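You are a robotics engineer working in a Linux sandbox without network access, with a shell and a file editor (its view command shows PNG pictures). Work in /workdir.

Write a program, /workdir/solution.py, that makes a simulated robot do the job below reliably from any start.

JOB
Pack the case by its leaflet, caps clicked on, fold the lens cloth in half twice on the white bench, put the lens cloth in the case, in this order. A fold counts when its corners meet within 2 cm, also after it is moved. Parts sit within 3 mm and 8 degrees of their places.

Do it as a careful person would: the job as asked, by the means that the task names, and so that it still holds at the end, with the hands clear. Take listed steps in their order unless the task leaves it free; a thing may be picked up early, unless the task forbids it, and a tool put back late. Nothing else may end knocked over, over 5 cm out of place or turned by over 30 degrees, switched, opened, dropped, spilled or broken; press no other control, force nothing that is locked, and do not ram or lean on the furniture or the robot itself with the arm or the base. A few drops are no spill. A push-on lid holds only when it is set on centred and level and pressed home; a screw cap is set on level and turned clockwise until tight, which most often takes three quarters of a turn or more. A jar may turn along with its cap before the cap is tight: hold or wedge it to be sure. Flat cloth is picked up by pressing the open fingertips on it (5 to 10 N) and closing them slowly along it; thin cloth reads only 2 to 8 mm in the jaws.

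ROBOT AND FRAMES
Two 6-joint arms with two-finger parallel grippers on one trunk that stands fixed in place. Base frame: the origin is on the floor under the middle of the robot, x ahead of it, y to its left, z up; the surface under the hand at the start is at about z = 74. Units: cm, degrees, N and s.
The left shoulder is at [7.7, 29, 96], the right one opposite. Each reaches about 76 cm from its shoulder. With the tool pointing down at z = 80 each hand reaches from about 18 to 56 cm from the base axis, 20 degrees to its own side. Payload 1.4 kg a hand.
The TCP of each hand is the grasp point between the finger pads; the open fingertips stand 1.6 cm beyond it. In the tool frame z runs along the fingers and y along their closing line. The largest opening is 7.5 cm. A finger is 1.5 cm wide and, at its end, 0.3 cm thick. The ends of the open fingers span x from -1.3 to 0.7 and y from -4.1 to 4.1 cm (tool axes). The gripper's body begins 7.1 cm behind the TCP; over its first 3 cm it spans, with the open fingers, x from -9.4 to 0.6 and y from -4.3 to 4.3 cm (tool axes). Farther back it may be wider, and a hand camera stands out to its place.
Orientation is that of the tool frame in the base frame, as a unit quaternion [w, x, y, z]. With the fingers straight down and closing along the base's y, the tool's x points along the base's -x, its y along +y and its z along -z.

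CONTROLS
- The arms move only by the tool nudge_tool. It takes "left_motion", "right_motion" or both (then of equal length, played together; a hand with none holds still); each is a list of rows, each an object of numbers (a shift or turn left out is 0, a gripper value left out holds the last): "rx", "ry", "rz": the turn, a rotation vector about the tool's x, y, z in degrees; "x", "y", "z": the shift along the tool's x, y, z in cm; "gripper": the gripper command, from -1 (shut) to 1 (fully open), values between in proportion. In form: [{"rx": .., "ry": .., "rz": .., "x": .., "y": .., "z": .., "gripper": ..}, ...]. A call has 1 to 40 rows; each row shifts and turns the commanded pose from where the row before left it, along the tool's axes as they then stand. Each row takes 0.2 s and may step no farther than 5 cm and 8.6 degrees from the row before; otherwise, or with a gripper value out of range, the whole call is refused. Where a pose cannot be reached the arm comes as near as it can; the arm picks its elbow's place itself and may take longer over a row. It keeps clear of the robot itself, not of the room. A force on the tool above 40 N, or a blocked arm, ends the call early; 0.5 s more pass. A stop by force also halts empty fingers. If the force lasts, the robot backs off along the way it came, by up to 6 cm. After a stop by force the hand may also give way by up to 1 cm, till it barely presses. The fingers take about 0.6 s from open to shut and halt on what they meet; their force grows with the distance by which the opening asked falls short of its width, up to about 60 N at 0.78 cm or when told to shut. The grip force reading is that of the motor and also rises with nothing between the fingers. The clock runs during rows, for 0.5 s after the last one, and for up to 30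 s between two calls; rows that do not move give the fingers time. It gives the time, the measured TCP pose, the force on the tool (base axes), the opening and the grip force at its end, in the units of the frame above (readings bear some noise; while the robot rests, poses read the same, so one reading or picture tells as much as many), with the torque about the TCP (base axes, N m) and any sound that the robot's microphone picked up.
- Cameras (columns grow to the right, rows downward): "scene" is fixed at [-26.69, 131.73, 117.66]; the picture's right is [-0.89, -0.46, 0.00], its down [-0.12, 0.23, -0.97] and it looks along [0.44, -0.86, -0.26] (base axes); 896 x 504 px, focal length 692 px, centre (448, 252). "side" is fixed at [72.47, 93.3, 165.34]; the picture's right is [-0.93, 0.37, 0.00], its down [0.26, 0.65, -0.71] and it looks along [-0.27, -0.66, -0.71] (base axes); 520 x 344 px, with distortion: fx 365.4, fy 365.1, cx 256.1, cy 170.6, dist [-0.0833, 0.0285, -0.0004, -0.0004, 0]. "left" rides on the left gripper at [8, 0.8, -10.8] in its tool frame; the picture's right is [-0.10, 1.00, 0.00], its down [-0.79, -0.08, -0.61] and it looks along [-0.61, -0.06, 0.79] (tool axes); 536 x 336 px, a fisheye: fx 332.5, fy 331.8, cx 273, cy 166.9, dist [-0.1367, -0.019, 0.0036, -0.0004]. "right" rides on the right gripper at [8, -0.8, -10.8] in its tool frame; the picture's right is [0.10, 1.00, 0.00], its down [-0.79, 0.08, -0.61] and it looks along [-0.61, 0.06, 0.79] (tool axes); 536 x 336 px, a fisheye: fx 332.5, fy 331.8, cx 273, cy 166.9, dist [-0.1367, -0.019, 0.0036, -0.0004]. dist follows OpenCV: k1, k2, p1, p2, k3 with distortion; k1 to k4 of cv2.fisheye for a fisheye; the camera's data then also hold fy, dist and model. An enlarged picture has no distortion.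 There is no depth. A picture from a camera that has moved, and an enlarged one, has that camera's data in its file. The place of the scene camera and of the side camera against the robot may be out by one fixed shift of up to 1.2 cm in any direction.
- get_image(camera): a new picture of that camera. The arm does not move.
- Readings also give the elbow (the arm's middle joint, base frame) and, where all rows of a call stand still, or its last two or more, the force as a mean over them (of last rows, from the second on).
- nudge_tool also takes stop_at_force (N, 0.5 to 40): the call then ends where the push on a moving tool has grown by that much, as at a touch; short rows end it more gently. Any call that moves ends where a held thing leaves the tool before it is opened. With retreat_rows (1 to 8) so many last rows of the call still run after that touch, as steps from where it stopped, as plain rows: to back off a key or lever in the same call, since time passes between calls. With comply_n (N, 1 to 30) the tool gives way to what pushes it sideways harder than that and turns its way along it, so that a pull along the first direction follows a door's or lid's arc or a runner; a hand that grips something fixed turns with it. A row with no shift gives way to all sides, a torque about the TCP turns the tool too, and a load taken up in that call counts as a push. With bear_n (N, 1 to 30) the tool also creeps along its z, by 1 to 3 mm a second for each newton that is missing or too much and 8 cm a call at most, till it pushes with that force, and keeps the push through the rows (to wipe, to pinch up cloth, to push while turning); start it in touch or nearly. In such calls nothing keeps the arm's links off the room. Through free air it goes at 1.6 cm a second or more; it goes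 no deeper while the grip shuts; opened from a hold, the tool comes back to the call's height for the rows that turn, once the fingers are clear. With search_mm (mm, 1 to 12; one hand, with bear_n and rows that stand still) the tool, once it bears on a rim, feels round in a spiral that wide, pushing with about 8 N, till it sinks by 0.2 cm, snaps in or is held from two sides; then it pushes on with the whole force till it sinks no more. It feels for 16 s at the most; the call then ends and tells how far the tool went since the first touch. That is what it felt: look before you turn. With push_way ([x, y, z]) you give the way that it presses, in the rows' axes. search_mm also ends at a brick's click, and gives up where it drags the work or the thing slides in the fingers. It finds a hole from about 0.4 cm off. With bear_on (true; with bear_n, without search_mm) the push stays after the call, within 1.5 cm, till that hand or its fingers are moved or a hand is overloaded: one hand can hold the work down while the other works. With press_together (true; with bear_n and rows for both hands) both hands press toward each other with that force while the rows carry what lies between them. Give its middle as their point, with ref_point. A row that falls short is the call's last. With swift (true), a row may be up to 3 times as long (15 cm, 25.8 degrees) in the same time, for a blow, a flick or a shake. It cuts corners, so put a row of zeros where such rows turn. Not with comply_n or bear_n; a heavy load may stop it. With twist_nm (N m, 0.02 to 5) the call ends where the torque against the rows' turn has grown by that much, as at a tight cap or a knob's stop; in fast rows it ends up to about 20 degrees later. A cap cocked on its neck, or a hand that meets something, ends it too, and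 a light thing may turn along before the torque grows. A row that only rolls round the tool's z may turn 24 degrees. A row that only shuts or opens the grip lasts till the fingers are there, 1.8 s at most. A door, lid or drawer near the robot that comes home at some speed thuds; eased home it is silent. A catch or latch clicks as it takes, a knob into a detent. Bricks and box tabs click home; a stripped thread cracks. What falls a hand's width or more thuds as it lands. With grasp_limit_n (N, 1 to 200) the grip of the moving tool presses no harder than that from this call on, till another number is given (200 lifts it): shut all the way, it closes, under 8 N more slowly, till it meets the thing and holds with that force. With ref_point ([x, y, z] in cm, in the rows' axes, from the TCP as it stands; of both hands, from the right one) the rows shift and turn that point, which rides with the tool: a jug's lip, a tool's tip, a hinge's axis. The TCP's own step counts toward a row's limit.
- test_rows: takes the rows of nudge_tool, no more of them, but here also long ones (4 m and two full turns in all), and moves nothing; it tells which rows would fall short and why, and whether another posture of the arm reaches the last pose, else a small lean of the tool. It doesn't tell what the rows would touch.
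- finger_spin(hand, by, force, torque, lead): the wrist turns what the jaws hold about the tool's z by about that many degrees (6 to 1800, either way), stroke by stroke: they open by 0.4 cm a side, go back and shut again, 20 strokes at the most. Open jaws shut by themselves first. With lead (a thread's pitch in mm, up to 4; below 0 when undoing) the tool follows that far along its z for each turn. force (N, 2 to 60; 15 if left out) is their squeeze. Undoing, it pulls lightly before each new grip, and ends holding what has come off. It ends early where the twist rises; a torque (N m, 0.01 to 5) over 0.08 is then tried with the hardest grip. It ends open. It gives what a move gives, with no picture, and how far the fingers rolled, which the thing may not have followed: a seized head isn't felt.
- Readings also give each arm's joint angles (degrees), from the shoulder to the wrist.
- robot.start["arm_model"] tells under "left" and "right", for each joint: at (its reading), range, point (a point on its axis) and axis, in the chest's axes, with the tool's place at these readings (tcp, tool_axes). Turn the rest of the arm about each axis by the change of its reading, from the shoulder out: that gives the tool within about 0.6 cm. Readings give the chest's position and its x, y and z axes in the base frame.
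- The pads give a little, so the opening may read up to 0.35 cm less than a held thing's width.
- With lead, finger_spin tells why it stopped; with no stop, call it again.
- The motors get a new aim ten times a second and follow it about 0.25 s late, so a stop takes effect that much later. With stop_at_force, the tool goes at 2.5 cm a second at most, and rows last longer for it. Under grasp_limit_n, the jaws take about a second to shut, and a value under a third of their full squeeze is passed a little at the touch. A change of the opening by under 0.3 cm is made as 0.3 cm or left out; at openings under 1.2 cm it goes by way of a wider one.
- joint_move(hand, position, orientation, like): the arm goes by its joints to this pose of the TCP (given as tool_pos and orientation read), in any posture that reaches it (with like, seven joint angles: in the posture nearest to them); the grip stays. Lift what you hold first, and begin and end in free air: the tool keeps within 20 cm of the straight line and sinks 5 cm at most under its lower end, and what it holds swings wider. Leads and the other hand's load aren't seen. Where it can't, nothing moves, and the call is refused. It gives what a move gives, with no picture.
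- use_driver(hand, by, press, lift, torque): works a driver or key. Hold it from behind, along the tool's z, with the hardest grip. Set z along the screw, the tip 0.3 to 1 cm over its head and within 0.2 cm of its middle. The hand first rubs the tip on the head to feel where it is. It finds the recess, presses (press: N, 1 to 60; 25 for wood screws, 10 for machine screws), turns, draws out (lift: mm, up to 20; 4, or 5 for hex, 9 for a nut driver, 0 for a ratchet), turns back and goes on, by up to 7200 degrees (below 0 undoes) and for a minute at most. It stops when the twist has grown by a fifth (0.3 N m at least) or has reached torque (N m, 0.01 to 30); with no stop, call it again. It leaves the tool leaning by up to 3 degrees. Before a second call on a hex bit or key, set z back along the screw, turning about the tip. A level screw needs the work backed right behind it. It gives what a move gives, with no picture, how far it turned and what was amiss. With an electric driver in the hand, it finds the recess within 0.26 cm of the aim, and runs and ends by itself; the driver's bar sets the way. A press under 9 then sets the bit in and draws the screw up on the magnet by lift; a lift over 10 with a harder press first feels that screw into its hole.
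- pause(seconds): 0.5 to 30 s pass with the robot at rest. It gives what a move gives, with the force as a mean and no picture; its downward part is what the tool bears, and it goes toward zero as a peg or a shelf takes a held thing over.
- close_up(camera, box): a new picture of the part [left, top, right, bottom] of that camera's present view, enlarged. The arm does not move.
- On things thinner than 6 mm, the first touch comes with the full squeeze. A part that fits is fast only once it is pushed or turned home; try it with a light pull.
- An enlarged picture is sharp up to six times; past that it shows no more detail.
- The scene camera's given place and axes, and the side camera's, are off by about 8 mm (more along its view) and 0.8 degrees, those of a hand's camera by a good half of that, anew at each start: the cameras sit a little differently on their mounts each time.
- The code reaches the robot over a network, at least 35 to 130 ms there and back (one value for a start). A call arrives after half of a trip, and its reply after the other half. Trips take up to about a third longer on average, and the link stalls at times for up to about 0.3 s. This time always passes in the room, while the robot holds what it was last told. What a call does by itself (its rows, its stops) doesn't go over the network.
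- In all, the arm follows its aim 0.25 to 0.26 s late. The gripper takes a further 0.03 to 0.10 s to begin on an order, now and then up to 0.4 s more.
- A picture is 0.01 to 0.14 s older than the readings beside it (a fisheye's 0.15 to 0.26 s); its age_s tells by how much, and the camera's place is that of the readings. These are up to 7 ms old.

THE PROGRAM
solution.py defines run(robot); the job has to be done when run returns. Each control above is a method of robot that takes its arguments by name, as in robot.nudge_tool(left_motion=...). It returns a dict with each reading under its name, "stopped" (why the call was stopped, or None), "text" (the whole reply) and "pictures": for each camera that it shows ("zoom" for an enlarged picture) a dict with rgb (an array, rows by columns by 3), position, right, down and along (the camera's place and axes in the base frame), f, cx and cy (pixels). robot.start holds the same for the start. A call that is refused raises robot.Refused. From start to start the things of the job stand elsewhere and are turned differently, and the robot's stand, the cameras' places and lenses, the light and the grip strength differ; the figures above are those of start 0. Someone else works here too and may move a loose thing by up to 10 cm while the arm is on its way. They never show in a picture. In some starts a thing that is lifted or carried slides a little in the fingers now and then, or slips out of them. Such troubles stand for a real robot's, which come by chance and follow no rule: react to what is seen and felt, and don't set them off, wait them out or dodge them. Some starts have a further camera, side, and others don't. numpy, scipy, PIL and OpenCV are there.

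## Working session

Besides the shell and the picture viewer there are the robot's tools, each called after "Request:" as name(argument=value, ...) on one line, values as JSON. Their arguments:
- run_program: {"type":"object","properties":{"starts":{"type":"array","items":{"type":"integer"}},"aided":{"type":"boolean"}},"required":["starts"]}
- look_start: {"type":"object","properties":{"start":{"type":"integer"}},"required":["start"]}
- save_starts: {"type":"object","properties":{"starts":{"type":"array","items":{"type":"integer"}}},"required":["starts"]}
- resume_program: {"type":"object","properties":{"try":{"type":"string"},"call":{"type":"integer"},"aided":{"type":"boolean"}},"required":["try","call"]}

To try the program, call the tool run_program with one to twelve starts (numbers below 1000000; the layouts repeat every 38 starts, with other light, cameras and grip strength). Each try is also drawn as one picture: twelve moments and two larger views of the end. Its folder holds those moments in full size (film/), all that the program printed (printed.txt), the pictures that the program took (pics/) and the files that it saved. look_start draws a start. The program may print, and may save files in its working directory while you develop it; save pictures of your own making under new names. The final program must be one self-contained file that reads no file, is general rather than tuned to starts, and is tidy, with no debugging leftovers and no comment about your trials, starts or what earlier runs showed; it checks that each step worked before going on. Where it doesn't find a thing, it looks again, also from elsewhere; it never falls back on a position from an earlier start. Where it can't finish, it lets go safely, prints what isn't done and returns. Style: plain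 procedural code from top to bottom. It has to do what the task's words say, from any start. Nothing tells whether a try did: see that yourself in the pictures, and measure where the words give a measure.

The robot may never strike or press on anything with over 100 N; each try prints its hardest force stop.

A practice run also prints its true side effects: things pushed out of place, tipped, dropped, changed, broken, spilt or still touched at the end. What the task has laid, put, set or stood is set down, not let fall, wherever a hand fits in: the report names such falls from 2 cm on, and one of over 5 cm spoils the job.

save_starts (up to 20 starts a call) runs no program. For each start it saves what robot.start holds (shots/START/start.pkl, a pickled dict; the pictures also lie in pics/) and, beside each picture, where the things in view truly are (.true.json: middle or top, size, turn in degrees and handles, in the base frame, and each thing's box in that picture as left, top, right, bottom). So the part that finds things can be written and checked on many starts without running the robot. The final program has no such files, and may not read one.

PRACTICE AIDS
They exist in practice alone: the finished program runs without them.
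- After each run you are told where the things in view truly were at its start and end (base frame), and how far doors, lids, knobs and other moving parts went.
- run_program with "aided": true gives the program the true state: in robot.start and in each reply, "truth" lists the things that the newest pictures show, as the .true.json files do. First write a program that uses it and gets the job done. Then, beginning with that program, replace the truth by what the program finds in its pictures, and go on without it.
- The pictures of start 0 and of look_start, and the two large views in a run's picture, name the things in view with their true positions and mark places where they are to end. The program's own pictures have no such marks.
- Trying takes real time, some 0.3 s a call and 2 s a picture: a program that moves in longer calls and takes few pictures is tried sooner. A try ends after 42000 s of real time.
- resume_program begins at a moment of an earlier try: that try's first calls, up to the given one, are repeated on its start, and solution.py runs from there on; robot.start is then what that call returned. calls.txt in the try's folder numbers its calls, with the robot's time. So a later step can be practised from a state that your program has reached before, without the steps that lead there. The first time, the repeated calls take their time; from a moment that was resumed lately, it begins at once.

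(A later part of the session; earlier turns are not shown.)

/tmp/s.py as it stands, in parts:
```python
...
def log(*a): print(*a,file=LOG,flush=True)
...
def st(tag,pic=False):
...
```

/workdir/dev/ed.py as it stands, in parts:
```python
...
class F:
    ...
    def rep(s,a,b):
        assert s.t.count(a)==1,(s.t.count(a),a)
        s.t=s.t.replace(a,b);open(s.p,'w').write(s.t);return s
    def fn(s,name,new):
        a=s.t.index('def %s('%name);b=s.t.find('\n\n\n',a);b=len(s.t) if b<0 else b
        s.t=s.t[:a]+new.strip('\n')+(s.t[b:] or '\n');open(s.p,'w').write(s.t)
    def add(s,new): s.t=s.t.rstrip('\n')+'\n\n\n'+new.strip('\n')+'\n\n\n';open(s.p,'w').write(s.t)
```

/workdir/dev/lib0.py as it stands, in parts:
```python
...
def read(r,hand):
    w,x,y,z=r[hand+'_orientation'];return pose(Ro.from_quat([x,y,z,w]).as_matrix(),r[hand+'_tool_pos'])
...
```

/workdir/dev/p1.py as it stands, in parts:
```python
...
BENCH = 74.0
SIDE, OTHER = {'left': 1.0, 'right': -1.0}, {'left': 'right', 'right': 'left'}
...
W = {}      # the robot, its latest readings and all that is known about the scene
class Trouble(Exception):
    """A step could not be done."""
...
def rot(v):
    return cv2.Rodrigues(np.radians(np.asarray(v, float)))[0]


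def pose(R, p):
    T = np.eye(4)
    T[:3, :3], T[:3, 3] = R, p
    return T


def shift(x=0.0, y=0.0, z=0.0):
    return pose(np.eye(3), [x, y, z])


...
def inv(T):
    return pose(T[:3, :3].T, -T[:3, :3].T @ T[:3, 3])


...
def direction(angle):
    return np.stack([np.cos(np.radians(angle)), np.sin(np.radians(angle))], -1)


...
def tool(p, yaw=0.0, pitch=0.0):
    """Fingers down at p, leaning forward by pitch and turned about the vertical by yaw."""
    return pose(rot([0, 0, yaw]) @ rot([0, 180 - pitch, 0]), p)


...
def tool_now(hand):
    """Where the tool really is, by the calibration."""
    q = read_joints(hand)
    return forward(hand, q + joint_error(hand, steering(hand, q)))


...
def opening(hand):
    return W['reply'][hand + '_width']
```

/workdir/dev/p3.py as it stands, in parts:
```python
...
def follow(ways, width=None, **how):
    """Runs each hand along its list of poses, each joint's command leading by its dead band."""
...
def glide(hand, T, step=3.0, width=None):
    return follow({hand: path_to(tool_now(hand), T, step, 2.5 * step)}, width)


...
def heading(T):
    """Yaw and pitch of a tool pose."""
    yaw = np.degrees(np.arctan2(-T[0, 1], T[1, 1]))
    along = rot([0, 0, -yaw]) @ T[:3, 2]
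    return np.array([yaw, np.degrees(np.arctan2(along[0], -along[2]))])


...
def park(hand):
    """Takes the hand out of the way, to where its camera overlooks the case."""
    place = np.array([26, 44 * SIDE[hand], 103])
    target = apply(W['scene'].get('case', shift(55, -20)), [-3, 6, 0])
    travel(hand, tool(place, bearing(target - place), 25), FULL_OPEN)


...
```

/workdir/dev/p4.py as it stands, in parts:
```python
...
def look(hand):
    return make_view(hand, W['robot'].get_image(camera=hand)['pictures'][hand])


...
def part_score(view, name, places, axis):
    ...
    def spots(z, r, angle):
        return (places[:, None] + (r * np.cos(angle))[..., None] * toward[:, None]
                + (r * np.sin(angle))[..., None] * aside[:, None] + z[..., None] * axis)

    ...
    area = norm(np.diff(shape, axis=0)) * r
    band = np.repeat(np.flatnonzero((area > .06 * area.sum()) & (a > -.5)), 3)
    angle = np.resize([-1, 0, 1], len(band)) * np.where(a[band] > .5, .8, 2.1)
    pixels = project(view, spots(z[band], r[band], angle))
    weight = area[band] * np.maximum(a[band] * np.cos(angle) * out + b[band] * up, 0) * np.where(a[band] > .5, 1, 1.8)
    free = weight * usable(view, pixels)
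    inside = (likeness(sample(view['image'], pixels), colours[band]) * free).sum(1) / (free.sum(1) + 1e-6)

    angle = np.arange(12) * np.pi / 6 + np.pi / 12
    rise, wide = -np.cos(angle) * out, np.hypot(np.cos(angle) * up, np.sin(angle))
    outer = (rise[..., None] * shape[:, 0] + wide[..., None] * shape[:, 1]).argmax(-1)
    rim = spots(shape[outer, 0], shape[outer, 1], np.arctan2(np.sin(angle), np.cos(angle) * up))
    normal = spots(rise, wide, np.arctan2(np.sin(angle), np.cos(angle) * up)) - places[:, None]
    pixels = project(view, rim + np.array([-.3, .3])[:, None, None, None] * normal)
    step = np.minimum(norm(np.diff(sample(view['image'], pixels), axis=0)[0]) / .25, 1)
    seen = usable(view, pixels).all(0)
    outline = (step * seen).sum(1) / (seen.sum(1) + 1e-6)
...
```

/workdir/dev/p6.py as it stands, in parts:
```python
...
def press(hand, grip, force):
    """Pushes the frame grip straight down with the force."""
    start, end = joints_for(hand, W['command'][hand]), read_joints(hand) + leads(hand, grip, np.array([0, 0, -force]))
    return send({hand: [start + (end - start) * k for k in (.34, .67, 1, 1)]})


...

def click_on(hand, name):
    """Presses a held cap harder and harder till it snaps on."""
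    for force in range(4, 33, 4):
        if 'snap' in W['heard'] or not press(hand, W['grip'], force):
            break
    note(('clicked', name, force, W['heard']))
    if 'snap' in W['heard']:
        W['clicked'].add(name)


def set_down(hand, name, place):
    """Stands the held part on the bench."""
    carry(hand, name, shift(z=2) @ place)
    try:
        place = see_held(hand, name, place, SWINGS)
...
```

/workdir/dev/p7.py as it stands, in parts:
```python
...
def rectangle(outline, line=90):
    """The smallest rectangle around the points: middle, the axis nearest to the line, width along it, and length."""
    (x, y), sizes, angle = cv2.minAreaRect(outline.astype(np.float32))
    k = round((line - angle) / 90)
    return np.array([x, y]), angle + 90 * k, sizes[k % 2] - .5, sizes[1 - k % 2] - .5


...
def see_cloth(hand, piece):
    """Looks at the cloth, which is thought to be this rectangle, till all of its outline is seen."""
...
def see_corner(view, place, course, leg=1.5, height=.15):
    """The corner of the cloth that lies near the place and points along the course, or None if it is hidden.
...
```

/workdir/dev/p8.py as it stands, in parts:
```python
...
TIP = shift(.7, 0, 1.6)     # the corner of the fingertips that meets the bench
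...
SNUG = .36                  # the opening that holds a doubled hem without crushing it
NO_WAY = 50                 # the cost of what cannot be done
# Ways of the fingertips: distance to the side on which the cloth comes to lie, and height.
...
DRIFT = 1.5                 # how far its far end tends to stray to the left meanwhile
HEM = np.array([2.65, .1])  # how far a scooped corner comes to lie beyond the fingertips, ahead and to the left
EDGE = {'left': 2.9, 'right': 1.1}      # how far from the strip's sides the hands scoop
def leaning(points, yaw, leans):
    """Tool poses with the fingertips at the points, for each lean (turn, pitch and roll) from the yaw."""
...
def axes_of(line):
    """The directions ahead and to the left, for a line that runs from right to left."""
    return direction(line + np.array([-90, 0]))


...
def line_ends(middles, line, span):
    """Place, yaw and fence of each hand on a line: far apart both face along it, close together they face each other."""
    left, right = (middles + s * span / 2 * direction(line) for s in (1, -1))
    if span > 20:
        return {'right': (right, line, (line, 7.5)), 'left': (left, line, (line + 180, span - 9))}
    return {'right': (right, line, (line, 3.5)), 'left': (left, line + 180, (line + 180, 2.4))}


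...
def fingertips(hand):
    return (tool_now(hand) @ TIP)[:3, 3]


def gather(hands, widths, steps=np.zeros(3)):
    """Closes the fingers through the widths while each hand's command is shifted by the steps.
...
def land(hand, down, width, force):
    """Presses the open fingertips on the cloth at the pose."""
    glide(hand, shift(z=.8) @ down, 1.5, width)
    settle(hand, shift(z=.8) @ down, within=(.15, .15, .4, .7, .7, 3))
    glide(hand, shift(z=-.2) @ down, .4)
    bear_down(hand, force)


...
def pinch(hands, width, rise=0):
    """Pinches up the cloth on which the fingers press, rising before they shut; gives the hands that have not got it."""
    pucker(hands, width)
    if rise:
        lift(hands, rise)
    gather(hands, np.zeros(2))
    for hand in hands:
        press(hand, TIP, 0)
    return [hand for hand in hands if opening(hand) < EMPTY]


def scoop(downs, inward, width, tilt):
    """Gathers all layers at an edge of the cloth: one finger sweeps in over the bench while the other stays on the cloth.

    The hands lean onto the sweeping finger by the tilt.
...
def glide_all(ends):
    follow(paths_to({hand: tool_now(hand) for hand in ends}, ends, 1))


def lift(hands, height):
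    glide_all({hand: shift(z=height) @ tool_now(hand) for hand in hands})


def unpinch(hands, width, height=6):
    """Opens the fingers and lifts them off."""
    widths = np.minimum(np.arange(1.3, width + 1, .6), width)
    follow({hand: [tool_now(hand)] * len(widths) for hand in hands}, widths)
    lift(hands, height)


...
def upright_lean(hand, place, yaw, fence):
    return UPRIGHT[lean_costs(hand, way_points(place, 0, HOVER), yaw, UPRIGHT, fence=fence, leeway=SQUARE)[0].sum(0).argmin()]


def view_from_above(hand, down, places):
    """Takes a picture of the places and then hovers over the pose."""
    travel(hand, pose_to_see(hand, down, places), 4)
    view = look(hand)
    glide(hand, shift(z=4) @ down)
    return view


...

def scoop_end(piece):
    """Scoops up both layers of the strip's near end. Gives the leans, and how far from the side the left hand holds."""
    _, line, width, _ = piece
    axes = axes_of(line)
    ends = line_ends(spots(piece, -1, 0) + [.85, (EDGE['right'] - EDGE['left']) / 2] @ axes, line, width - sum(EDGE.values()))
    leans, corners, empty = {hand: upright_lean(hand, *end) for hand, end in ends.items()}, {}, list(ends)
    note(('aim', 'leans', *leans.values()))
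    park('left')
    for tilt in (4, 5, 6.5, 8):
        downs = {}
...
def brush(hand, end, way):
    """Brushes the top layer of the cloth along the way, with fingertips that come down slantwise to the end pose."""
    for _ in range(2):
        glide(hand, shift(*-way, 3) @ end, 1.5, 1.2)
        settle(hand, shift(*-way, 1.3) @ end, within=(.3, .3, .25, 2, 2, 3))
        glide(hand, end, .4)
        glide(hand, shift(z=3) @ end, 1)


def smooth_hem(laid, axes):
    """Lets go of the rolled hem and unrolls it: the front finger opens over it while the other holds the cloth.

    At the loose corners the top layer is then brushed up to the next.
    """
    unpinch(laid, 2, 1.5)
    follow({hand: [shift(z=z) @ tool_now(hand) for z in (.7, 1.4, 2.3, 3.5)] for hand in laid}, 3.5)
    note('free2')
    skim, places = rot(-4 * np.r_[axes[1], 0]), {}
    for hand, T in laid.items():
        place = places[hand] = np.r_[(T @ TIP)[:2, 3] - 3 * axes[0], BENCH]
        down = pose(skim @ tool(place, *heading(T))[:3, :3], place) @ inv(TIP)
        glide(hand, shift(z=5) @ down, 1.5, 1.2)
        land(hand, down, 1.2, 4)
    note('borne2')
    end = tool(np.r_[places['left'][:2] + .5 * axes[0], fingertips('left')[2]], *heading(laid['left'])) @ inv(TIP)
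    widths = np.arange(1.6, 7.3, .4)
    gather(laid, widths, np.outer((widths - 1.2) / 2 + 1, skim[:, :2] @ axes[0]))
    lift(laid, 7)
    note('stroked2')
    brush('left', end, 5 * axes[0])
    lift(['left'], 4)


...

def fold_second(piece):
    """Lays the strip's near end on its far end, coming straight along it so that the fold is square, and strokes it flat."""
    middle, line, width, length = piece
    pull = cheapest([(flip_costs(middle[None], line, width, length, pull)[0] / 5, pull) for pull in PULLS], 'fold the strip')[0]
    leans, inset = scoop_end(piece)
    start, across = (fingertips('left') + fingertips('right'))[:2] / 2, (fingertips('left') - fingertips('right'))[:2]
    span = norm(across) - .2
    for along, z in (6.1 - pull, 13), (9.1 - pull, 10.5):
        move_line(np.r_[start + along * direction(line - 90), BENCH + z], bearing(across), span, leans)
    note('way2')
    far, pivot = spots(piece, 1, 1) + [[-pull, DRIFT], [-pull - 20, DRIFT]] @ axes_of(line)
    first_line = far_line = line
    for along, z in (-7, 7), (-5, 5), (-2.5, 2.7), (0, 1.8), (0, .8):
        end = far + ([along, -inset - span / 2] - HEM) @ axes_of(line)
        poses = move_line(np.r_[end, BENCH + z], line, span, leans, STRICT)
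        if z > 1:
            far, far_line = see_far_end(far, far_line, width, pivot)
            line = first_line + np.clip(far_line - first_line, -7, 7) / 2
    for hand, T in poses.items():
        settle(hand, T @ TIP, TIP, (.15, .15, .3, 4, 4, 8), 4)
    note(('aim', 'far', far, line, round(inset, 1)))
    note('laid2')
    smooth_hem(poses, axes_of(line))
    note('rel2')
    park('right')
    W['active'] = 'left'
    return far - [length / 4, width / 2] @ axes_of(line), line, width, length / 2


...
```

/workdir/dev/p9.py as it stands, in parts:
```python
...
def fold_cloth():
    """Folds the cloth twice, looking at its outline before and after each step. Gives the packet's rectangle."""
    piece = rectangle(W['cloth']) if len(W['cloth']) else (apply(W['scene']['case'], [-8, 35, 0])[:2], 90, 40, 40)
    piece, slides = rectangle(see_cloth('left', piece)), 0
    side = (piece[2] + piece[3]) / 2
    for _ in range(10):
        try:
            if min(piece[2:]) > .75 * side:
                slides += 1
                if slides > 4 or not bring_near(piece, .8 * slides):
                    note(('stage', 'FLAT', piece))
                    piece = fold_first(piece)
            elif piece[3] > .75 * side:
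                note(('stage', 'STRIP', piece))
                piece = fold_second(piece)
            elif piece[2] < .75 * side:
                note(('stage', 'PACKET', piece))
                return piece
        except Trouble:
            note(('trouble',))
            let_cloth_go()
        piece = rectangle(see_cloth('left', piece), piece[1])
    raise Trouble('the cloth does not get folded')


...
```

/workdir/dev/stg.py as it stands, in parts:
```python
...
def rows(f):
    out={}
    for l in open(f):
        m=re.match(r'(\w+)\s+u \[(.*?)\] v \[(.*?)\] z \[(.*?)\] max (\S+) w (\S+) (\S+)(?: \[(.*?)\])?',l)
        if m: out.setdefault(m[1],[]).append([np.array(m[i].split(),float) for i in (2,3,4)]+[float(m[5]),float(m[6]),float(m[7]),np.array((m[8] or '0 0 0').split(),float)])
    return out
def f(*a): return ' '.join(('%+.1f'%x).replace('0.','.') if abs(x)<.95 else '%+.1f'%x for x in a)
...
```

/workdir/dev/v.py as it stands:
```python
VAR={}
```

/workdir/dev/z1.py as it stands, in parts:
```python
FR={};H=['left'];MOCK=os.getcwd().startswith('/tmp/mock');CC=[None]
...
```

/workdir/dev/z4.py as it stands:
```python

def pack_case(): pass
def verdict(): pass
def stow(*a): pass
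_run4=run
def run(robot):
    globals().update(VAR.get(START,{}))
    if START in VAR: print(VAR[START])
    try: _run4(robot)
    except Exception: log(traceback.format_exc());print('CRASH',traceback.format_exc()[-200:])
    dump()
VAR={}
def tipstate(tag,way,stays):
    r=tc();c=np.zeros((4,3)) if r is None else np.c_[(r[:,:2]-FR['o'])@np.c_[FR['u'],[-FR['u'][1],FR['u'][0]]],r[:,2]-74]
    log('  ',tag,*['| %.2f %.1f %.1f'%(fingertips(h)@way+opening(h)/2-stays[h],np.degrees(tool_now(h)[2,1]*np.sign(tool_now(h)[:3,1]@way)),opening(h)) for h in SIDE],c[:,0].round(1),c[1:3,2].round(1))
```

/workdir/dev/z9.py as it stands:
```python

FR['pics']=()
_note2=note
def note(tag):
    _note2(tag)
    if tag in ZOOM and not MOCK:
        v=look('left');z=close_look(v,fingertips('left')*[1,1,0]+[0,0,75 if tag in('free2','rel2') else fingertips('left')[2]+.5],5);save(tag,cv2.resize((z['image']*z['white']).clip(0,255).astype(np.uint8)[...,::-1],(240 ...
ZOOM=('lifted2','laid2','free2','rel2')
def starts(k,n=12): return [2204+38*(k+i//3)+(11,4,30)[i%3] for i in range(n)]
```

```bash
cd /workdir/dev; cat > sc10.py <<'E'
import stg,glob,re,sys,numpy as np
L=[]
for r in sys.argv[1:]:
  for d in sorted(glob.glob('/workdir/runs/%s_*'%r)):
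    try:
        t=open(d+'/log.txt').read();R=stg.rows(d+'/log.txt')
        b=re.findall(r'behind (\S+) (\S+)',t);u,v,z,m,*o=R['rel2'][0];S=R['shut2'][0];Lf=R['lifted2'][0];st=R['strip'][0];la=R['landed2'][0]
    except Exception as e: continue
    s=st[0][1]-st[0][2]
    if s<-.35 or s>.65 : continue
    le=re.search(r'leans \[(.*?)\] \[(.*?)\]',t)
    L.append((Lf[0][2]-Lf[6][0],d.split('/')[-1].replace('_start',':')+' s '+stg.f(s)+' ln '+(le[2].replace('.','').replace('  ',' ') if le else '')+' land '+stg.f(*la[6])+' shut '+stg.f(*S[6][[0,2]])+' du '+stg.f(*S[0][1:3]-S[6][0])+' w %.2f'%S[4]+' lift du '+stg.f(*Lf[0][1:3]-Lf[6][0])+' z %.1f %.1f'%tuple(Lf[2][1:3])+' n%d'%len(b)+' 12u '+stg.f(u[1]-u[2])+' = %.1f'%m))
L.sort()
for s,l in L[:34]: print(l)
print(len(L))
for s,l in L[34::5]: print(l)
E
python3 sc10.py 118 119 120 121 123 124 125 127 128 129
```

```text
127:5085 s +.5 ln  0 40 0 land +.7 -.2 -1.4 shut +3.6 -1.0 du -.6 -3.0 w 0.30 lift du -.6 -4.1 z 3.8 0.2 n12 12u +.7 = 7.7
123:4379 s +.6 ln  0 40 0 land +.9 -2.1 -.1 shut +3.5 +.6 du -.5 -1.3 w 0.97 lift du -.6 -4.0 z 6.9 0.1 n2 12u +.1 = 2.4
120:4366 s +.6 ln 12 45 0 land +.2 -2.0 -.1 shut +3.1 +.4 du -.5 -1.0 w 0.81 lift du -.5 -3.3 z 6.0 0.6 n0 12u +1.1 = 2.1
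123:4377 s +.6 ln  0 40 0 land -.2 -1.6 -.5 shut +3.1 -.4 du +.1 +1.0 w 0.40 lift du +.0 -3.2 z 5.0 0.1 n2 12u +1.7 = 3.0
125:4450 s +.4 ln  0 40 0 land -.3 -2.3 -.4 shut +2.6 +.3 du +.4 -.4 w 0.97 lift du +.2 -3.0 z 6.3 0.2 n2 12u +.7 = 2.0
128:5196 s +.1 ln  0 40 0 land +.0 -2.4 -.1 shut +2.9 +.6 du -.3 -.7 w 0.92 lift du -.3 -3.0 z 5.0 0.1 n2 12u +.1 = 2.4
118:4279 s +.6 ln  0 40 0 land -.1 -2.8 -.4 shut +2.5 +.3 du +.3 -.4 w 0.88 lift du +.3 -2.7 z 5.8 1.0 n0 12u +8.4 = 12.2
120:4343 s +.5 ln  0 40 0 land +1.3 -1.0 -.6 shut +3.5 -.5 du -.8 -1.1 w 0.40 lift du -1.0 -1.7 z 5.6 3.8 n0 12u +.5 = 1.5
127:5038 s +.5 ln  0 40 0 land +1.0 -1.0 -.1 shut +3.8 -.1 du -1.3 -.9 w 0.44 lift du -1.4 -1.2 z 4.4 4.0 n1 12u +.5 = 1.6
129:5177 s +.4 ln  0 40 0 land +.8 -2.2 -.1 shut +3.6 -.0 du -.9 -.7 w 0.48 lift du -1.1 -.9 z 4.5 3.8 n1 12u +.2 = 1.3
127:5152 s +.4 ln  0 40 0 land +1.0 -1.0 -.1 shut +3.9 -.3 du -1.3 -.9 w 0.38 lift du -1.4 -.9 z 4.2 3.9 n1 12u +.9 = 1.5
124:4379 s +.4 ln  0 40 0 land +.6 -2.4 -.1 shut +3.4 -.1 du -.9 -.6 w 0.48 lift du -1.0 -.8 z 4.4 3.9 n1 12u +.9 = 1.5
120:4363 s +.3 ln  0 40 0 land +.8 -2.0 -.2 shut +3.1 -.2 du -.9 -.5 w 0.46 lift du -1.1 -.7 z 4.2 3.9 n0 12u +.2 = 1.6
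125:4479 s +.2 ln  0 40 0 land +.5 -2.2 -.3 shut +3.1 -.2 du -.9 -.6 w 0.48 lift du -.9 -.7 z 4.0 3.6 n1 12u +.2 = 1.3
127:5047 s +.4 ln  0 40 0 land +.8 -2.2 -.2 shut +3.5 +.4 du -.3 -.9 w 0.87 lift du -.5 -.7 z 6.5 4.9 n1 12u +5.8 = 9.8
129:5190 s +.6 ln  0 40 0 land +.7 -.7 -.1 shut +3.6 -.2 du -.4 -.5 w 0.34 lift du -.5 -.7 z 4.4 3.8 n1 12u +.6 = 1.8
120:4365 s +.3 ln  0 40 0 land +.6 -2.3 -.3 shut +3.0 -.2 du -1.0 -.5 w 0.44 lift du -1.0 -.7 z 4.1 3.8 n0 12u +.8 = 1.7
123:4398 s +.4 ln  0 40 0 land +.6 -2.5 -.1 shut +3.1 -.1 du -.9 -.6 w 0.47 lift du -.9 -.7 z 4.3 4.0 n1 12u +1.0 = 1.6
128:5177 s +.4 ln  0 40 0 land +.8 -2.4 -.1 shut +3.5 -.1 du -.9 -.6 w 0.46 lift du -1.0 -.7 z 4.4 4.0 n1 12u +.5 = 1.3
128:5190 s +.5 ln  0 40 0 land +1.0 -.7 -.3 shut +3.5 -.3 du -.6 -.6 w 0.31 lift du -.8 -.7 z 5.6 4.0 n1 12u +.4 = 1.8
121:4403 s +.4 ln  0 40 0 land +.9 -3.2 +.0 shut +3.4 +.2 du -.8 -.5 w 0.42 lift du -.9 -.6 z 4.8 4.5 n1 12u +.7 = 1.4
123:4403 s +.4 ln  0 40 0 land +.5 -2.7 -.1 shut +3.4 +.1 du -.5 -.6 w 0.40 lift du -.5 -.6 z 4.7 4.0 n1 12u +.2 = 1.7
124:4403 s +.2 ln  0 40 0 land +.8 -2.6 -.3 shut +3.4 -.3 du -.9 -.5 w 0.39 lift du -1.0 -.6 z 4.3 3.8 n1 12u +.5 = 1.5
129:5199 s +.4 ln  0 40 0 land +.9 -2.0 -.3 shut +3.2 -.2 du -.5 -.5 w 0.48 lift du -.6 -.6 z 4.3 3.9 n1 12u +.3 = 1.4
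118:4269 s +.6 ln  0 40 0 land +.8 -2.0 +.0 shut +3.4 +.1 du -.8 -.6 w 0.47 lift du -.8 -.5 z 4.6 4.1 n0 12u +.2 = 1.9
120:4341 s +.2 ln  0 40 0 land +.9 -2.1 -.3 shut +3.1 -.2 du -1.0 -.6 w 0.47 lift du -1.0 -.5 z 1.5 1.2 n0 12u +.6 = 1.7
123:4381 s +.4 ln  0 40 0 land +.3 -2.0 -.2 shut +2.9 -.2 du -.7 -.4 w 0.49 lift du -.7 -.5 z 4.3 3.9 n1 12u +.6 = 1.4
129:5198 s +.4 ln  0 40 0 land +.6 -2.5 -.3 shut +3.2 -.3 du -.6 -.3 w 0.47 lift du -.8 -.5 z 4.3 3.9 n1 12u +.5 = 2.0
129:5201 s +.4 ln  0 40 0 land +.7 -2.1 -.4 shut +3.6 -.3 du -.5 -.5 w 0.39 lift du -.6 -.5 z 4.4 4.0 n1 12u +.3 = 2.0
119:4316 s -.3 ln  0 40 0 land +.5 -1.2 -.2 shut +3.0 -.2 du -.3 -.3 w 0.21 lift du -.5 -.4 z 4.4 4.1 n0 12u +2.2 = 4.4
121:4398 s +.3 ln  0 40 0 land +.4 -2.4 +.2 shut +3.5 +.2 du -.7 -.4 w 0.46 lift du -.7 -.4 z 4.1 3.9 n1 12u +1.2 = 1.6
121:4381 s +.5 ln  0 40 0 land +.4 -1.9 -.2 shut +2.9 -.2 du -.6 -.2 w 0.49 lift du -.7 -.4 z 4.4 3.9 n1 12u +.1 = 1.0
123:4386 s +.2 ln  0 40 0 land +.3 -2.5 -.2 shut +2.7 -.2 du -.6 -.2 w 0.46 lift du -.7 -.4 z 4.2 3.9 n1 12u +.5 = 1.9
124:4396 s +.5 ln  0 40 0 land +.1 -2.2 -.0 shut +2.7 +.1 du -.7 -.3 w 0.51 lift du -.7 -.4 z 4.3 4.0 n1 12u +.8 = 1.3
104
123:4396 s +.6 ln  0 40 0 land +.2 -2.3 -.1 shut +3.4 +.2 du -.6 -.3 w 0.47 lift du -.7 -.4 z 4.6 4.0 n1 12u +.9 = 1.9
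123:4392 s +.5 ln  0 40 0 land +.5 -1.6 +.0 shut +3.1 +.0 du -.1 -.3 w 0.35 lift du -.2 -.3 z 7.1 4.3 n1 12u +1.0 = 2.0
128:5199 s +.4 ln  0 40 0 land +.6 -2.1 -.3 shut +2.9 -.3 du -.3 -.2 w 0.35 lift du -.3 -.3 z 4.3 4.1 n1 12u +.6 = 1.3
129:5179 s +.1 ln  0 40 0 land +.6 -1.6 -.2 shut +3.2 -.1 du -.4 +.0 w 0.44 lift du -.5 -.2 z 4.4 4.0 n1 12u +.3 = 1.3
125:4455 s +.4 ln  0 40 0 land +.8 -2.0 -.3 shut +3.5 -.2 du -.6 +.0 w 0.49 lift du -.6 -.1 z 4.5 3.9 n1 12u +.6 = 1.4
121:4379 s +.4 ln  0 40 0 land +.4 -2.0 -.1 shut +3.1 -.1 du -.8 -.2 w 0.41 lift du -.7 +.0 z 4.6 4.0 n1 12u +1.0 = 1.8
125:4462 s +.4 ln  0 40 0 land +.4 -2.5 -.2 shut +3.3 -.2 du -.3 +.2 w 0.44 lift du -.3 +.0 z 4.2 3.8 n1 12u +.6 = 1.2
118:4258 s +.4 ln  0 40 0 land +.6 -1.8 +.1 shut +2.8 +.0 du -.5 +.2 w 0.38 lift du -.6 +.1 z 4.8 4.2 n0 12u +.7 = 2.0
124:4381 s +.5 ln  0 40 0 land +.4 -2.1 -.0 shut +2.8 -.0 du -.5 +.1 w 0.51 lift du -.5 +.1 z 4.7 4.1 n1 12u +1.1 = 1.9
128:5205 s +.1 ln  0 40 0 land -.1 -2.1 -.2 shut +2.4 -.2 du +.0 +.3 w 0.45 lift du -.1 +.1 z 4.5 3.9 n1 12u +.6 = 1.5
127:5023 s +.6 ln  0 40 0 land +.4 -1.8 -.3 shut +2.9 -.3 du +.1 +.2 w 0.40 lift du +.2 +.2 z 5.8 6.0 n1 12u -.1 = 0.7
124:4374 s +.3 ln  0 40 0 land -.3 -2.3 -.2 shut +2.3 -.2 du +.0 +.3 w 0.44 lift du +.0 +.3 z 4.3 4.1 n1 12u +.9 = 1.5
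119:4320 s +.4 ln  0 40 0 land +.0 -2.4 +.1 shut +2.5 +.1 du -.1 +.4 w 0.51 lift du -.1 +.4 z 4.3 4.0 n0 12u +.8 = 1.5
124:4407 s -.2 ln  0 40 0 land -.4 -1.6 -.1 shut +2.4 +.0 du +.8 +.8 w 0.34 lift du +.6 +.7 z 5.0 5.0 n1 12u +.8 = 2.9
```

```bash
cd /workdir/dev; cp p8.py p8_v29.py; cp p6.py p6_v29.py; cp p9.py p9_v29.py; python3 - <<'E'
from ed import F
f=F('p8.py')
f.rep("HEM = np.array([2.65, .1]) ","HEM = np.array([2.35, .1]) ")
f.rep('''        press(hand, TIP, 0)
        if opening(hand) > .65:         # a layer is caught under a fingertip
            note(('aim', 'jam', hand, opening(hand)))
            glide(hand, shift(z=.5) @ tool_now(hand), .2, opening(hand) + .35)
            gather([hand], np.full(3, SNUG))
            note(('aim', 'jam', hand, opening(hand)))
''','''        press(hand, TIP, 0)
''')
f.rep("NO_WAY = 50 ","WAD = .7                    # fingers that stay wider than this hold a crumpled one\nNO_WAY = 50 ")
f.fn('scoop_end','''
def scoop_end(piece, tilt):
    """Scoops up both layers of the strip's near end. Gives the leans, and how far from the side the left hand holds.

    If a layer stays behind, the end is laid back and stroked flat.
    """
    _, line, width, _ = piece
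    axes, leans, downs = axes_of(line), {}, {}
    ends = line_ends(spots(piece, -1, 0) + [.85, (EDGE['right'] - EDGE['left']) / 2] @ axes, line, width - sum(EDGE.values()))
    corners = {hand: spots(piece, -1, side) for hand, side in SIDE.items()}
    park('left')
    for hand, (place, yaw, fence) in ends.items():
        leans[hand] = upright_lean(hand, place, yaw, fence)
        downs[hand] = leaning(np.r_[place, BENCH], yaw, leans[hand])[0]
        seen = see_corner(view_from_above(hand, downs[hand], [corners[hand]]), corners[hand], line + 90 - 45 * SIDE[hand])
        note(('aim', hand, corners[hand], seen))
        if seen is not None:
            corners[hand], downs[hand] = seen, shift(*seen - corners[hand]) @ downs[hand]
    note(('aim', 'leans', *leans.values()))
    scoop(downs, axes[0], 5.9, tilt)
    note('shut2')
    inset, holds = (corners['left'] - fingertips('left')[:2]) @ axes[1], {hand: tool_now(hand) for hand in SIDE}
    glide_all({hand: shift(*.7 * axes[0], 4) @ T for hand, T in holds.items()})
    left_behind = [cloth_share(look(hand), fingertips(hand) - [*1.2 * axes[0], 3.1], .6) for hand in SIDE]
    note(('aim', 'behind', *np.round(left_behind, 2)))
    note('lifted2')
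    if max(left_behind) > .15 or opening('left') > WAD:
        glide_all({hand: shift(*-.5 * axes[0], .5) @ T for hand, T in holds.items()})
        smooth_hem(holds, -axes, 1.5)
        raise Trouble('the hands did not get both layers of the cloth')
    return leans, inset
''')
f.fn('smooth_hem','''
def smooth_hem(laid, axes, back):
    """Lets go of the rolled hem and unrolls it: one finger holds the cloth, that far back, while the other opens over the hem.

    Gives the point at which the left hand pressed.
    """
    unpinch(laid, 2, 1.5)
    follow({hand: [shift(z=z) @ tool_now(hand) for z in (.7, 1.4, 2.3, 3.5)] for hand in laid}, 3.5)
    note('free2')
    skim, places = rot(-4 * np.r_[axes[1], 0]), {}
    for hand, T in laid.items():
        place = places[hand] = np.r_[(T @ TIP)[:2, 3] - back * axes[0], BENCH]
        down = pose(skim @ tool(place, *heading(T))[:3, :3], place) @ inv(TIP)
        glide(hand, shift(z=5) @ down, 1.5, 1.2)
        land(hand, down, 1.2, 4)
    note('borne2')
    pressed, widths = np.r_[places['left'][:2], fingertips('left')[2]], np.arange(1.6, 7.3, .4)
    gather(laid, widths, np.outer((widths - 1.2) / 2 + 1, skim[:, :2] @ axes[0]))
    lift(laid, 7)
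    note('stroked2')
    return pressed
''')
f.rep('''    smooth_hem(poses, axes_of(line))
''','''    ahead, pressed = direction(line - 90), smooth_hem(poses, axes_of(line), 3)
    brush('left', tool(pressed + [*.5 * ahead, 0], *heading(poses['left'])) @ inv(TIP), 5 * ahead)
    lift(['left'], 4)
''')
f.rep("def fold_second(piece):","def fold_second(piece, tilt):")
f.rep("scoop_end(piece)\n","scoop_end(piece, tilt)\n")
f.rep("with fingertips that come down slantwise to the end pose","up to the next; the fingertips come down slantwise to the end pose")
f=F('p9.py')
f.rep("piece, slides = rectangle(see_cloth('left', piece)), 0","piece, slides, scoops = rectangle(see_cloth('left', piece)), 0, 0")
f.rep("                piece = fold_second(piece)\n","                scoops += 1\n                piece = fold_second(piece, np.clip(2 * scoops, 4, 8))\n")
f.rep("range(10)","range(12)")
f=F('p6.py')
f.fn('click_on','''
def click_on(hand, name):
    """Presses a held cap harder and harder till it snaps on; if it doesn't, it is lifted off again."""
    for force in range(4, 33, 4):
        if 'snap' in W['heard'] or not press(hand, W['grip'], force):
            break
    note(('clicked', name, force, W['heard']))
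    if 'snap' not in W['heard']:
        press(hand, np.eye(4), 0)
    if 'snap' not in W['heard']:
        glide(hand, shift(z=2.5) @ tool_now(hand), .3)
        raise Trouble('the %s does not click on' % name)
    W['clicked'].add(name)
''')
E
cat > z11.py <<'E'

FR['n']=0;MISS=0
def scoop(downs,inward,width,tilt,_s=scoop):
    FR['n']+=1
    _s(downs,inward,width,-4 if MISS and FR['n']==1 else tilt)
def cloth_share(*a,_c=cloth_share): return _c(*a)+2*(FR['n']==1)
ZOOM=('lifted2','stroked2','rel2')
E
python3 - <<'E'
L=[4,9,11,16,22,26,28,30,31,33,34,37]
S=[5282+k for k in L];print(S)
open('/workdir/dev/v.py','w').write('VAR=%r\n'%{s:{'MISS':1} for s in S[::2]})
E
./b.sh z4.py z9.py z11.py v.py; cat mock.py | head -60; timeout 400 python3 mock.py 11 | tail -20
```

```text
[5286, 5291, 5293, 5298, 5304, 5308, 5310, 5312, 5313, 5315, 5316, 5319]
"""kinematic stand-in for the robot, to catch crashes offline: python3 mock.py layout [file]"""
import sys,os,pickle,time,numpy as np,cv2
os.chdir('/workdir');sys.path.insert(0,'dev')
from lay import truth
M={};exec(open('dev/p1.py').read()+open('dev/p2.py').read(),M);globals().update({k:v for k,v in M.items() if k[0]!='_'})
NAMES={'polish tin':'tin','eye loupe':'loupe','lens brush':'brush','dust blower':'blower','swab tube':'swab tube','lens cleaner':'cleaner','cleaner cap':'cleaner cap','swab cap':'swab cap','polish cap':'tin cap','blue case':'case'}
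M['hand_hulls']=lambda w:[ConvexHull([[x,k*(w/2+y),z] for z,xs,ys in ((1.55,(.65,-.8),(0,.3)),(-7.1,(.7,-9.4),(0,2.2))) for x in xs for y in ys]).equations for k in (1,-1)]
class Robot:
    class Refused(Exception): pass
    def __init__(s,lay):
        s.T=truth(lay);s.scene={NAMES[n]:shift(t['centre'][0],t['centre'][1],74) for n,t in s.T.items() if n in NAMES}
        s.cmd={h:tool([30.6,12.9*SIDE[h],95.9]) for h in SIDE};s.q={h:joints_for(h,s.cmd[h]) for h in SIDE};s.w={h:7.5 for h in SIDE};s.t=0;s.held={};s.n=0
        s.start=s.reply();s.start['truth']=list(s.T.values())
    def reply(s,text=''):
        r={'stopped':None,'text':text,'time_s':s.t}
        for h in SIDE:
            T=forward(h,s.q[h]);r.update({h+'_tool_pos':T[:3,3],h+'_orientation':np.roll(Rotation.from_matrix(T[:3,:3]).as_quat(),1),h+'_width':s.w[h],h+'_joint angles':np.insert(s.q[h],2,0),h+'_wrist_force':np.zeros(3),h+'_gripper_force':0,h+'_moment':np.zeros(3)})
        r['truth']=[{'name':k,'centre':apply(s.scene[n],[0,0,1.2 if n=='case' else SHAPE[n][:,0].max()/2]),'tilt':0} for k,n in NAMES.items()]
        return r
    def floor(s,n,P):
        c=apply(inv(s.scene['case']),P[:3,3])
        if n+' cap' not in SHAPE and n not in POCKET:
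            b={'tin cap':'tin','swab cap':'swab tube','cleaner cap':'cleaner'}[n]
            if norm(s.scene[b][:2,3]-P[:2,3])<1: return s.scene[b][2,3]+{'tin':2.4,'swab tube':5.9,'cleaner':6.0}[b]
        if (abs(c[:2])<CASE_HALF).all(): return 74+(CASE_FLOOR if n in POCKET and norm(c[:2]-POCKET[n][:2])<.3 else FOAM_TOP)
        return 74
    def step(s,h,g=None):
        q=joints_for(h,s.cmd[h])
        if not np.isfinite(q).all(): print('MOCK unreachable',h,s.cmd[h][:3,3]);return
        d=np.array([.15,.9,.3,.45,.45,.4]);q=q-[0,-.15,0,0,0,0];s.q[h]=np.clip(np.clip(s.q[h],q-d,q+d),*LIMITS.T);T=forward(h,s.q[h])
        if h in s.held:
            n,G=s.held[h];P=T@G;f=s.floor(n,P)
            if P[2,3]<f:
                T=shift(0,0,f-P[2,3])@T;s.q[h]=joints_for(h,T)
            s.scene[n]=T@G
        z=apply(T,[.7,0,1.6])[2]
        if z<74.1: T=shift(0,0,74.1-z)@T;s.q[h]=joints_for(h,T)
        if g is not None:
            w=(g+1)*3.75;s.w[h]=max(w,.2*(z<74.5))
            for n in SHAPE:
                p=apply(inv(s.scene[n]),apply(T,[0,0,.8]));R=SHAPE[n][:,1].max()
                if norm(p[:2])<1.2 and -.3<p[2]<SHAPE[n][:,0].max()+.3 and (h not in s.held or s.held[h][0]==n):
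                    if w<2*R:
                        s.w[h]=2*R-.1
                        if h not in s.held: G=inv(T)@s.scene[n];G[1,3]=0;s.held[h]=(n,G)
                    elif h in s.held: del s.held[h];P=s.scene[n];s.scene[n]=shift(P[0,3],P[1,3],s.floor(n,P))
    def nudge_tool(s,left_motion=None,right_motion=None,**k):
        s.n+=1
        for h,rows in (('left',left_motion),('right',right_motion)):
            assert rows is None or 0<len(rows)<=40
            for r in rows or []:
                v=np.array([r.get(a,0) for a in ('x','y','z','rx','ry','rz')]);assert norm(v[:3])<=5 and norm(v[3:])<=8.6,v
                s.cmd[h]=s.cmd[h]@twist(v);s.step(h,r.get('gripper'));s.t+=.2
        s.t+=.6;return s.reply('heard: snap' if any('cap' in n and s.scene[n][2,3]<s.floor(n,s.scene[n])+.02 and s.scene[n][2,3]>76 for n,_ in s.held.values()) else '')
    def pause(s,seconds): s.t+=seconds;return s.reply()
    def joint_move(s,hand,position,orientation,like=None):
        s.cmd[hand]=pose(Rotation.from_quat(np.roll(orientation,-1)).as_matrix(),position);s.step(hand);s.t+=1;return s.reply()
    def cam(s,h):
        z=unit(np.array([-.61,-.06*SIDE[h],.79]));x=unit(np.cross([-.79,-.08*SIDE[h],-.61],z));T=forward(h,s.q[h])
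        return {'tool':T,'camera':T@pose(np.array([x,np.cross(z,x),z]).T,[8,.8*SIDE[h],-10.8]),'opening':s.w[h],'other hand':(forward(OTHER[h],s.q[OTHER[h]]),s.w[OTHER[h]]),'f':np.array([332.5,332.5]),'centre':np.array([273,167.]),'dist':np.array([-.1367,-.019,.0036,-.0004]),'image':np.zeros((336,536,3))}
Not done: folding the cloth, putting the cloth in the case, as the cloth does not get folded.
MOCK 11 done 727 calls 1489 s sim 170 s real
```

```bash
ls -dt /tmp/mock* | head -2; d=$(ls -dt /tmp/mock* | head -1); grep -n "STAGE\|Trouble\|behind\|Error" $d/log.txt | cut -c1-200 | head -30; grep -c "FR\['n'\]" /workdir/solution.py; tail -3 /workdir/solution.py
```

```text
/tmp/mock33
/tmp/mock31
1:STAGE PACKED call 34 50.20000000000015 32 None
3:STAGE FLAT call 34 50.20000000000015 32 (array([47.84, 18.6 ]), 105.52410697937012, 28.19999885559082, 28.19999885559082)
4
def cloth_share(*a,_c=cloth_share): return _c(*a)+2*(FR['n']==1)
ZOOM=('lifted2','stroked2','rel2')
VAR={5286: {'MISS': 1}, 5293: {'MISS': 1}, 5304: {'MISS': 1}, 5310: {'MISS': 1}, 5313: {'MISS': 1}, 5316: {'MISS': 1}}
```

```bash
ps aux | grep -c "mock.py"; ls -ld /tmp/mock11 /tmp/mock33;  grep -n "STAGE\|Trouble\|behind\|Error\|shut2" /tmp/mock11/log.txt | cut -c1-200 | head -30; grep -v "^   !" /tmp/mock11/log.txt | sed -n 10,36p | cut -c1-200
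```

```text
1
drwxr-xr-x 2 agent agent 4096 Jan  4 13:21 /tmp/mock11
drwxr-xr-x 2 agent agent 4096 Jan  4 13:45 /tmp/mock33
1:STAGE PACKED call 34 48.800000000000125 54 None
3:STAGE FLAT call 34 48.800000000000125 55 (array([49.8 , 19.64]), 78.69007873535156, 28.199995040893555, 28.199995040893555)
10:STAGE STRIP call 66 135.2000000000005 77 (array([44.75, 14.  ]), 100.0, 14.099995613098145, 28.199995040893555)
16:aim behind 0
21:STAGE PACKET call 110 216.19999999999695 87 (array([38.66, 14.25]), 100.00000190734863, 14.099994659423828, 14.099994659423828)
STAGE STRIP call 66 135.2000000000005 77 (array([44.75, 14.  ]), 100.0, 14.099995613098145, 28.199995040893555)
cost fold the strip 0.4
cost look at the cloth 0.7
aim right [32.09  4.61] None
cost look at the cloth 0.9
aim left [29.64 18.49] None
aim behind 0
aim far [44.38 22.41] None 0.8
aim far [44.38 22.41] None 0.8
aim far [44.38 22.41] None 0.8
aim far [44.38 22.41] None 0.8
STAGE PACKET call 110 216.19999999999695 87 (array([38.66, 14.25]), 100.00000190734863, 14.099994659423828, 14.099994659423828)
cost bring the cloth to the case 0.2
drag right [34.38  8.13] 235.00000190734863 [55. 25.] 32 73
aim bay [-21.13  -1.69] (315.06531524658203, 14.099993705749512, 14.099995613098145)
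cost bring the cloth to the case -2.0
drag right [ 31.33 -39.33] 270.06531524658203 [-89.93  15.  ] 42 42
  MOVED 135 blower [ 30.  -39.6  78.6] [ 30.95 -39.6   78.6 ] 0 send gather
  MOVED 139 blower [ 30.95 -39.6   78.6 ] [ 31.82 -49.83  80.07] 0 send follow
  MOVED 140 blower [ 31.82 -49.83  80.07] [ 31.89 -60.96  79.96] 0 send follow
  MOVED 141 blower [ 31.89 -60.96  79.96] [ 39.3  -57.31  79.96] 0 send follow
  MOVED 142 blower [ 39.3  -57.31  79.96] [ 40.68 -49.17  79.96] 0 send follow
  MOVED 143 blower [ 40.68 -49.17  79.96] [ 42.52 -41.52  82.08] 0 send follow
  MOVED 144 blower [ 42.52 -41.52  82.08] [ 50.51 -33.54  82.06] 0 send follow
  MOVED 145 blower [ 50.51 -33.54  82.06] [ 57.17 -26.88  82.04] 0 send follow
  MOVED 146 blower [ 57.17 -26.88  82.04] [ 57.12 -26.88  80.28] 0 send follow
  MOVED 147 blower [ 57.12 -26.88  80.28] [ 57.6  -26.17  80.36] 0 send follow
```

```bash
cd /workdir/dev; tail -8 mock.py | cut -c1-260; find /tmp /workdir -name "log.txt" -mmin -20 2>/dev/null; grep -n "def log\|def dump" -A4 dbg.py | cut -c1-200; grep -n "def see_cloth" *.py | cut -c1-80; cat mk.sh
```

```text
        z=rays(v,np.array([(box[0]+box[2])/2,(box[1]+box[3])/2]));x=unit(np.cross(v['camera'][:3,1],z));v['camera'][:3,:3]=np.array([x,np.cross(z,x),z]).T
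        v.update(dist=None,f=np.full(2,332.*300/(box[2]-box[0])),centre=np.full(2,150.),image=np.zeros((300,300,3)));return {'pictures':{'zoom':s.draw(v)}}
if __name__=='__main__':
    import warnings;warnings.simplefilter('ignore',DeprecationWarning)
    src=open('solution.py').read();os.makedirs('/tmp/mock',exist_ok=True)
    for lay in sys.argv[1:]:
        os.chdir('/workdir');R=Robot(int(lay));D='/tmp/mock'+(lay if os.environ.get('SEP') else '');os.makedirs(D,exist_ok=True);os.chdir(D);G={};exec(compile(src,'/workdir/solution.py','exec'),G);t0=time.time();G['run'](R)
        print('MOCK',lay,'done',R.n,'calls',round(R.t),'s sim',round(time.time()-t0),'s real')
/tmp/mock/log.txt
6:def log(*a): print(*a,file=LOG,flush=True)
7-def begin(robot):
8-    W.update({'robot':robot,'reply':robot.start,'scene':{},'offset':{h:np.zeros(6) for h in SIDE},'drift':{h:np.zeros(3) for h in SIDE},'mount':{h:np.eye(4) for h in SIDE},'command':{},'sag':{h:np.z
9-def pack_view(v):
10-    v={k:a for k,a in v.items() if k not in('free','hulls')};v['image']=cv2.imencode('.jpg',(v['image']*v['white']).round().astype(np.uint8),[cv2.IMWRITE_JPEG_QUALITY,96,cv2.IMWRITE_JPEG_SAMPLING_F
--
21:def dump():
22-    pickle.dump((VIEWS,{k:W[k] for k in W if k in('scene','offset','mount','drift','cloth','front','whites','clicked','lost','sag')},CALLS),open('d.pkl','wb'))
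final_v1.py:1571:def see_cloth(hand, piece):
final_v2.py:1571:def see_cloth(hand, piece):
final_v3.py:1572:def see_cloth(hand, piece):
final_v4.py:1573:def see_cloth(hand, piece):
final_v5.py:1573:def see_cloth(hand, piece):
p7.py:63:def see_cloth(hand, piece):
p7_v4.py:69:def see_cloth(hand, piece):
p7_v5.py:69:def see_cloth(hand, piece):
p7_v6.py:69:def see_cloth(hand, piece):
z1.py:52:    def see_cloth(hand,piece):
#!/bin/bash
cd /workdir/dev; cat "$@" > /workdir/solution.py; python3 -m py_compile /workdir/solution.py
```

```bash
grep -n "STAGE\|Trouble\|behind\|Error\|shut2" /tmp/mock/log.txt | cut -c1-160 | head -24
```

```text
1:STAGE PACKED call 34 48.800000000000125 25 None
4:STAGE FLAT call 34 48.800000000000125 25 (array([49.81, 19.66]), 78.87081146240234, 28.19999885559082, 28.19999885559082)
14:  TROUBLE Trouble: the hands did not get the cloth
17:STAGE FLAT call 95 171.9999999999987 38 (array([49.81, 19.66]), 78.87081146240234, 28.199995040893555, 28.19999885559082)
27:  TROUBLE Trouble: the hands did not get the cloth
30:STAGE FLAT call 156 291.59999999999405 51 (array([49.81, 19.66]), 78.87081146240234, 28.199995040893555, 28.19999885559082)
40:  TROUBLE Trouble: the hands did not get the cloth
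43:STAGE FLAT call 217 410.39999999999065 63 (array([49.81, 19.66]), 78.87081146240234, 28.199995040893555, 28.19999885559082)
53:  TROUBLE Trouble: the hands did not get the cloth
54:STAGE FLAT call 278 529.9999999999912 75 (array([49.81, 19.66]), 78.87081146240234, 28.199995040893555, 28.19999885559082)
64:  TROUBLE Trouble: the hands did not get the cloth
65:STAGE FLAT call 339 649.0000000000116 87 (array([49.81, 19.66]), 78.87081146240234, 28.19999885559082, 28.19999885559082)
75:  TROUBLE Trouble: the hands did not get the cloth
76:STAGE FLAT call 400 768.400000000032 99 (array([49.81, 19.66]), 78.87081146240234, 28.19999885559082, 28.199995040893555)
86:  TROUBLE Trouble: the hands did not get the cloth
87:STAGE FLAT call 461 887.4000000000524 111 (array([49.81, 19.66]), 78.87081146240234, 28.19999885559082, 28.199995040893555)
97:  TROUBLE Trouble: the hands did not get the cloth
98:STAGE FLAT call 522 1007.400000000073 123 (array([49.81, 19.66]), 78.87081146240234, 28.19999885559082, 28.199995040893555)
108:  TROUBLE Trouble: the hands did not get the cloth
109:STAGE FLAT call 583 1127.6000000000877 134 (array([49.81, 19.66]), 78.87081146240234, 28.19999885559082, 28.199995040893555)
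119:  TROUBLE Trouble: the hands did not get the cloth
120:STAGE FLAT call 644 1247.4000000001015 146 (array([49.81, 19.66]), 78.87081146240234, 28.19999885559082, 28.199995040893555)
130:  TROUBLE Trouble: the hands did not get the cloth
131:STAGE FLAT call 705 1367.2000000001153 158 (array([49.81, 19.66]), 78.87081146240234, 28.19999885559082, 28.199995040893555)
```

```bash
cd /workdir/dev; sed -i 's/(z<74.5)/(z<75.2)/' mock.py; timeout 300 python3 mock.py 11 | tail -5; grep -n "STAGE\|Trouble\|behind\|Error" /tmp/mock/log.txt | cut -c1-160 | head
```

```text
MOCK 11 done 135 calls 310 s sim 48 s real
1:STAGE PACKED call 34 48.800000000000125 23 None
4:STAGE FLAT call 34 48.800000000000125 24 (array([49.83, 19.63]), 78.69007873535156, 28.199995040893555, 28.199995040893555)
11:STAGE STRIP call 67 136.60000000000042 36 (array([47.75, 12.5 ]), 90.0, 14.099998474121094, 28.199996948242188)
18:aim behind 2 2
19:  TROUBLE Trouble: the hands did not get both layers of the cloth
20:STAGE STRIP call 109 211.99999999999721 41 (array([47.75, 12.5 ]), 90.0, 14.099998474121094, 28.199996948242188)
27:aim behind 0 0
33:STAGE PACKET call 169 306.799999999994 48 (array([41.8, 14. ]), 90.0, 14.099998474121094, 14.099998474121094)
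```

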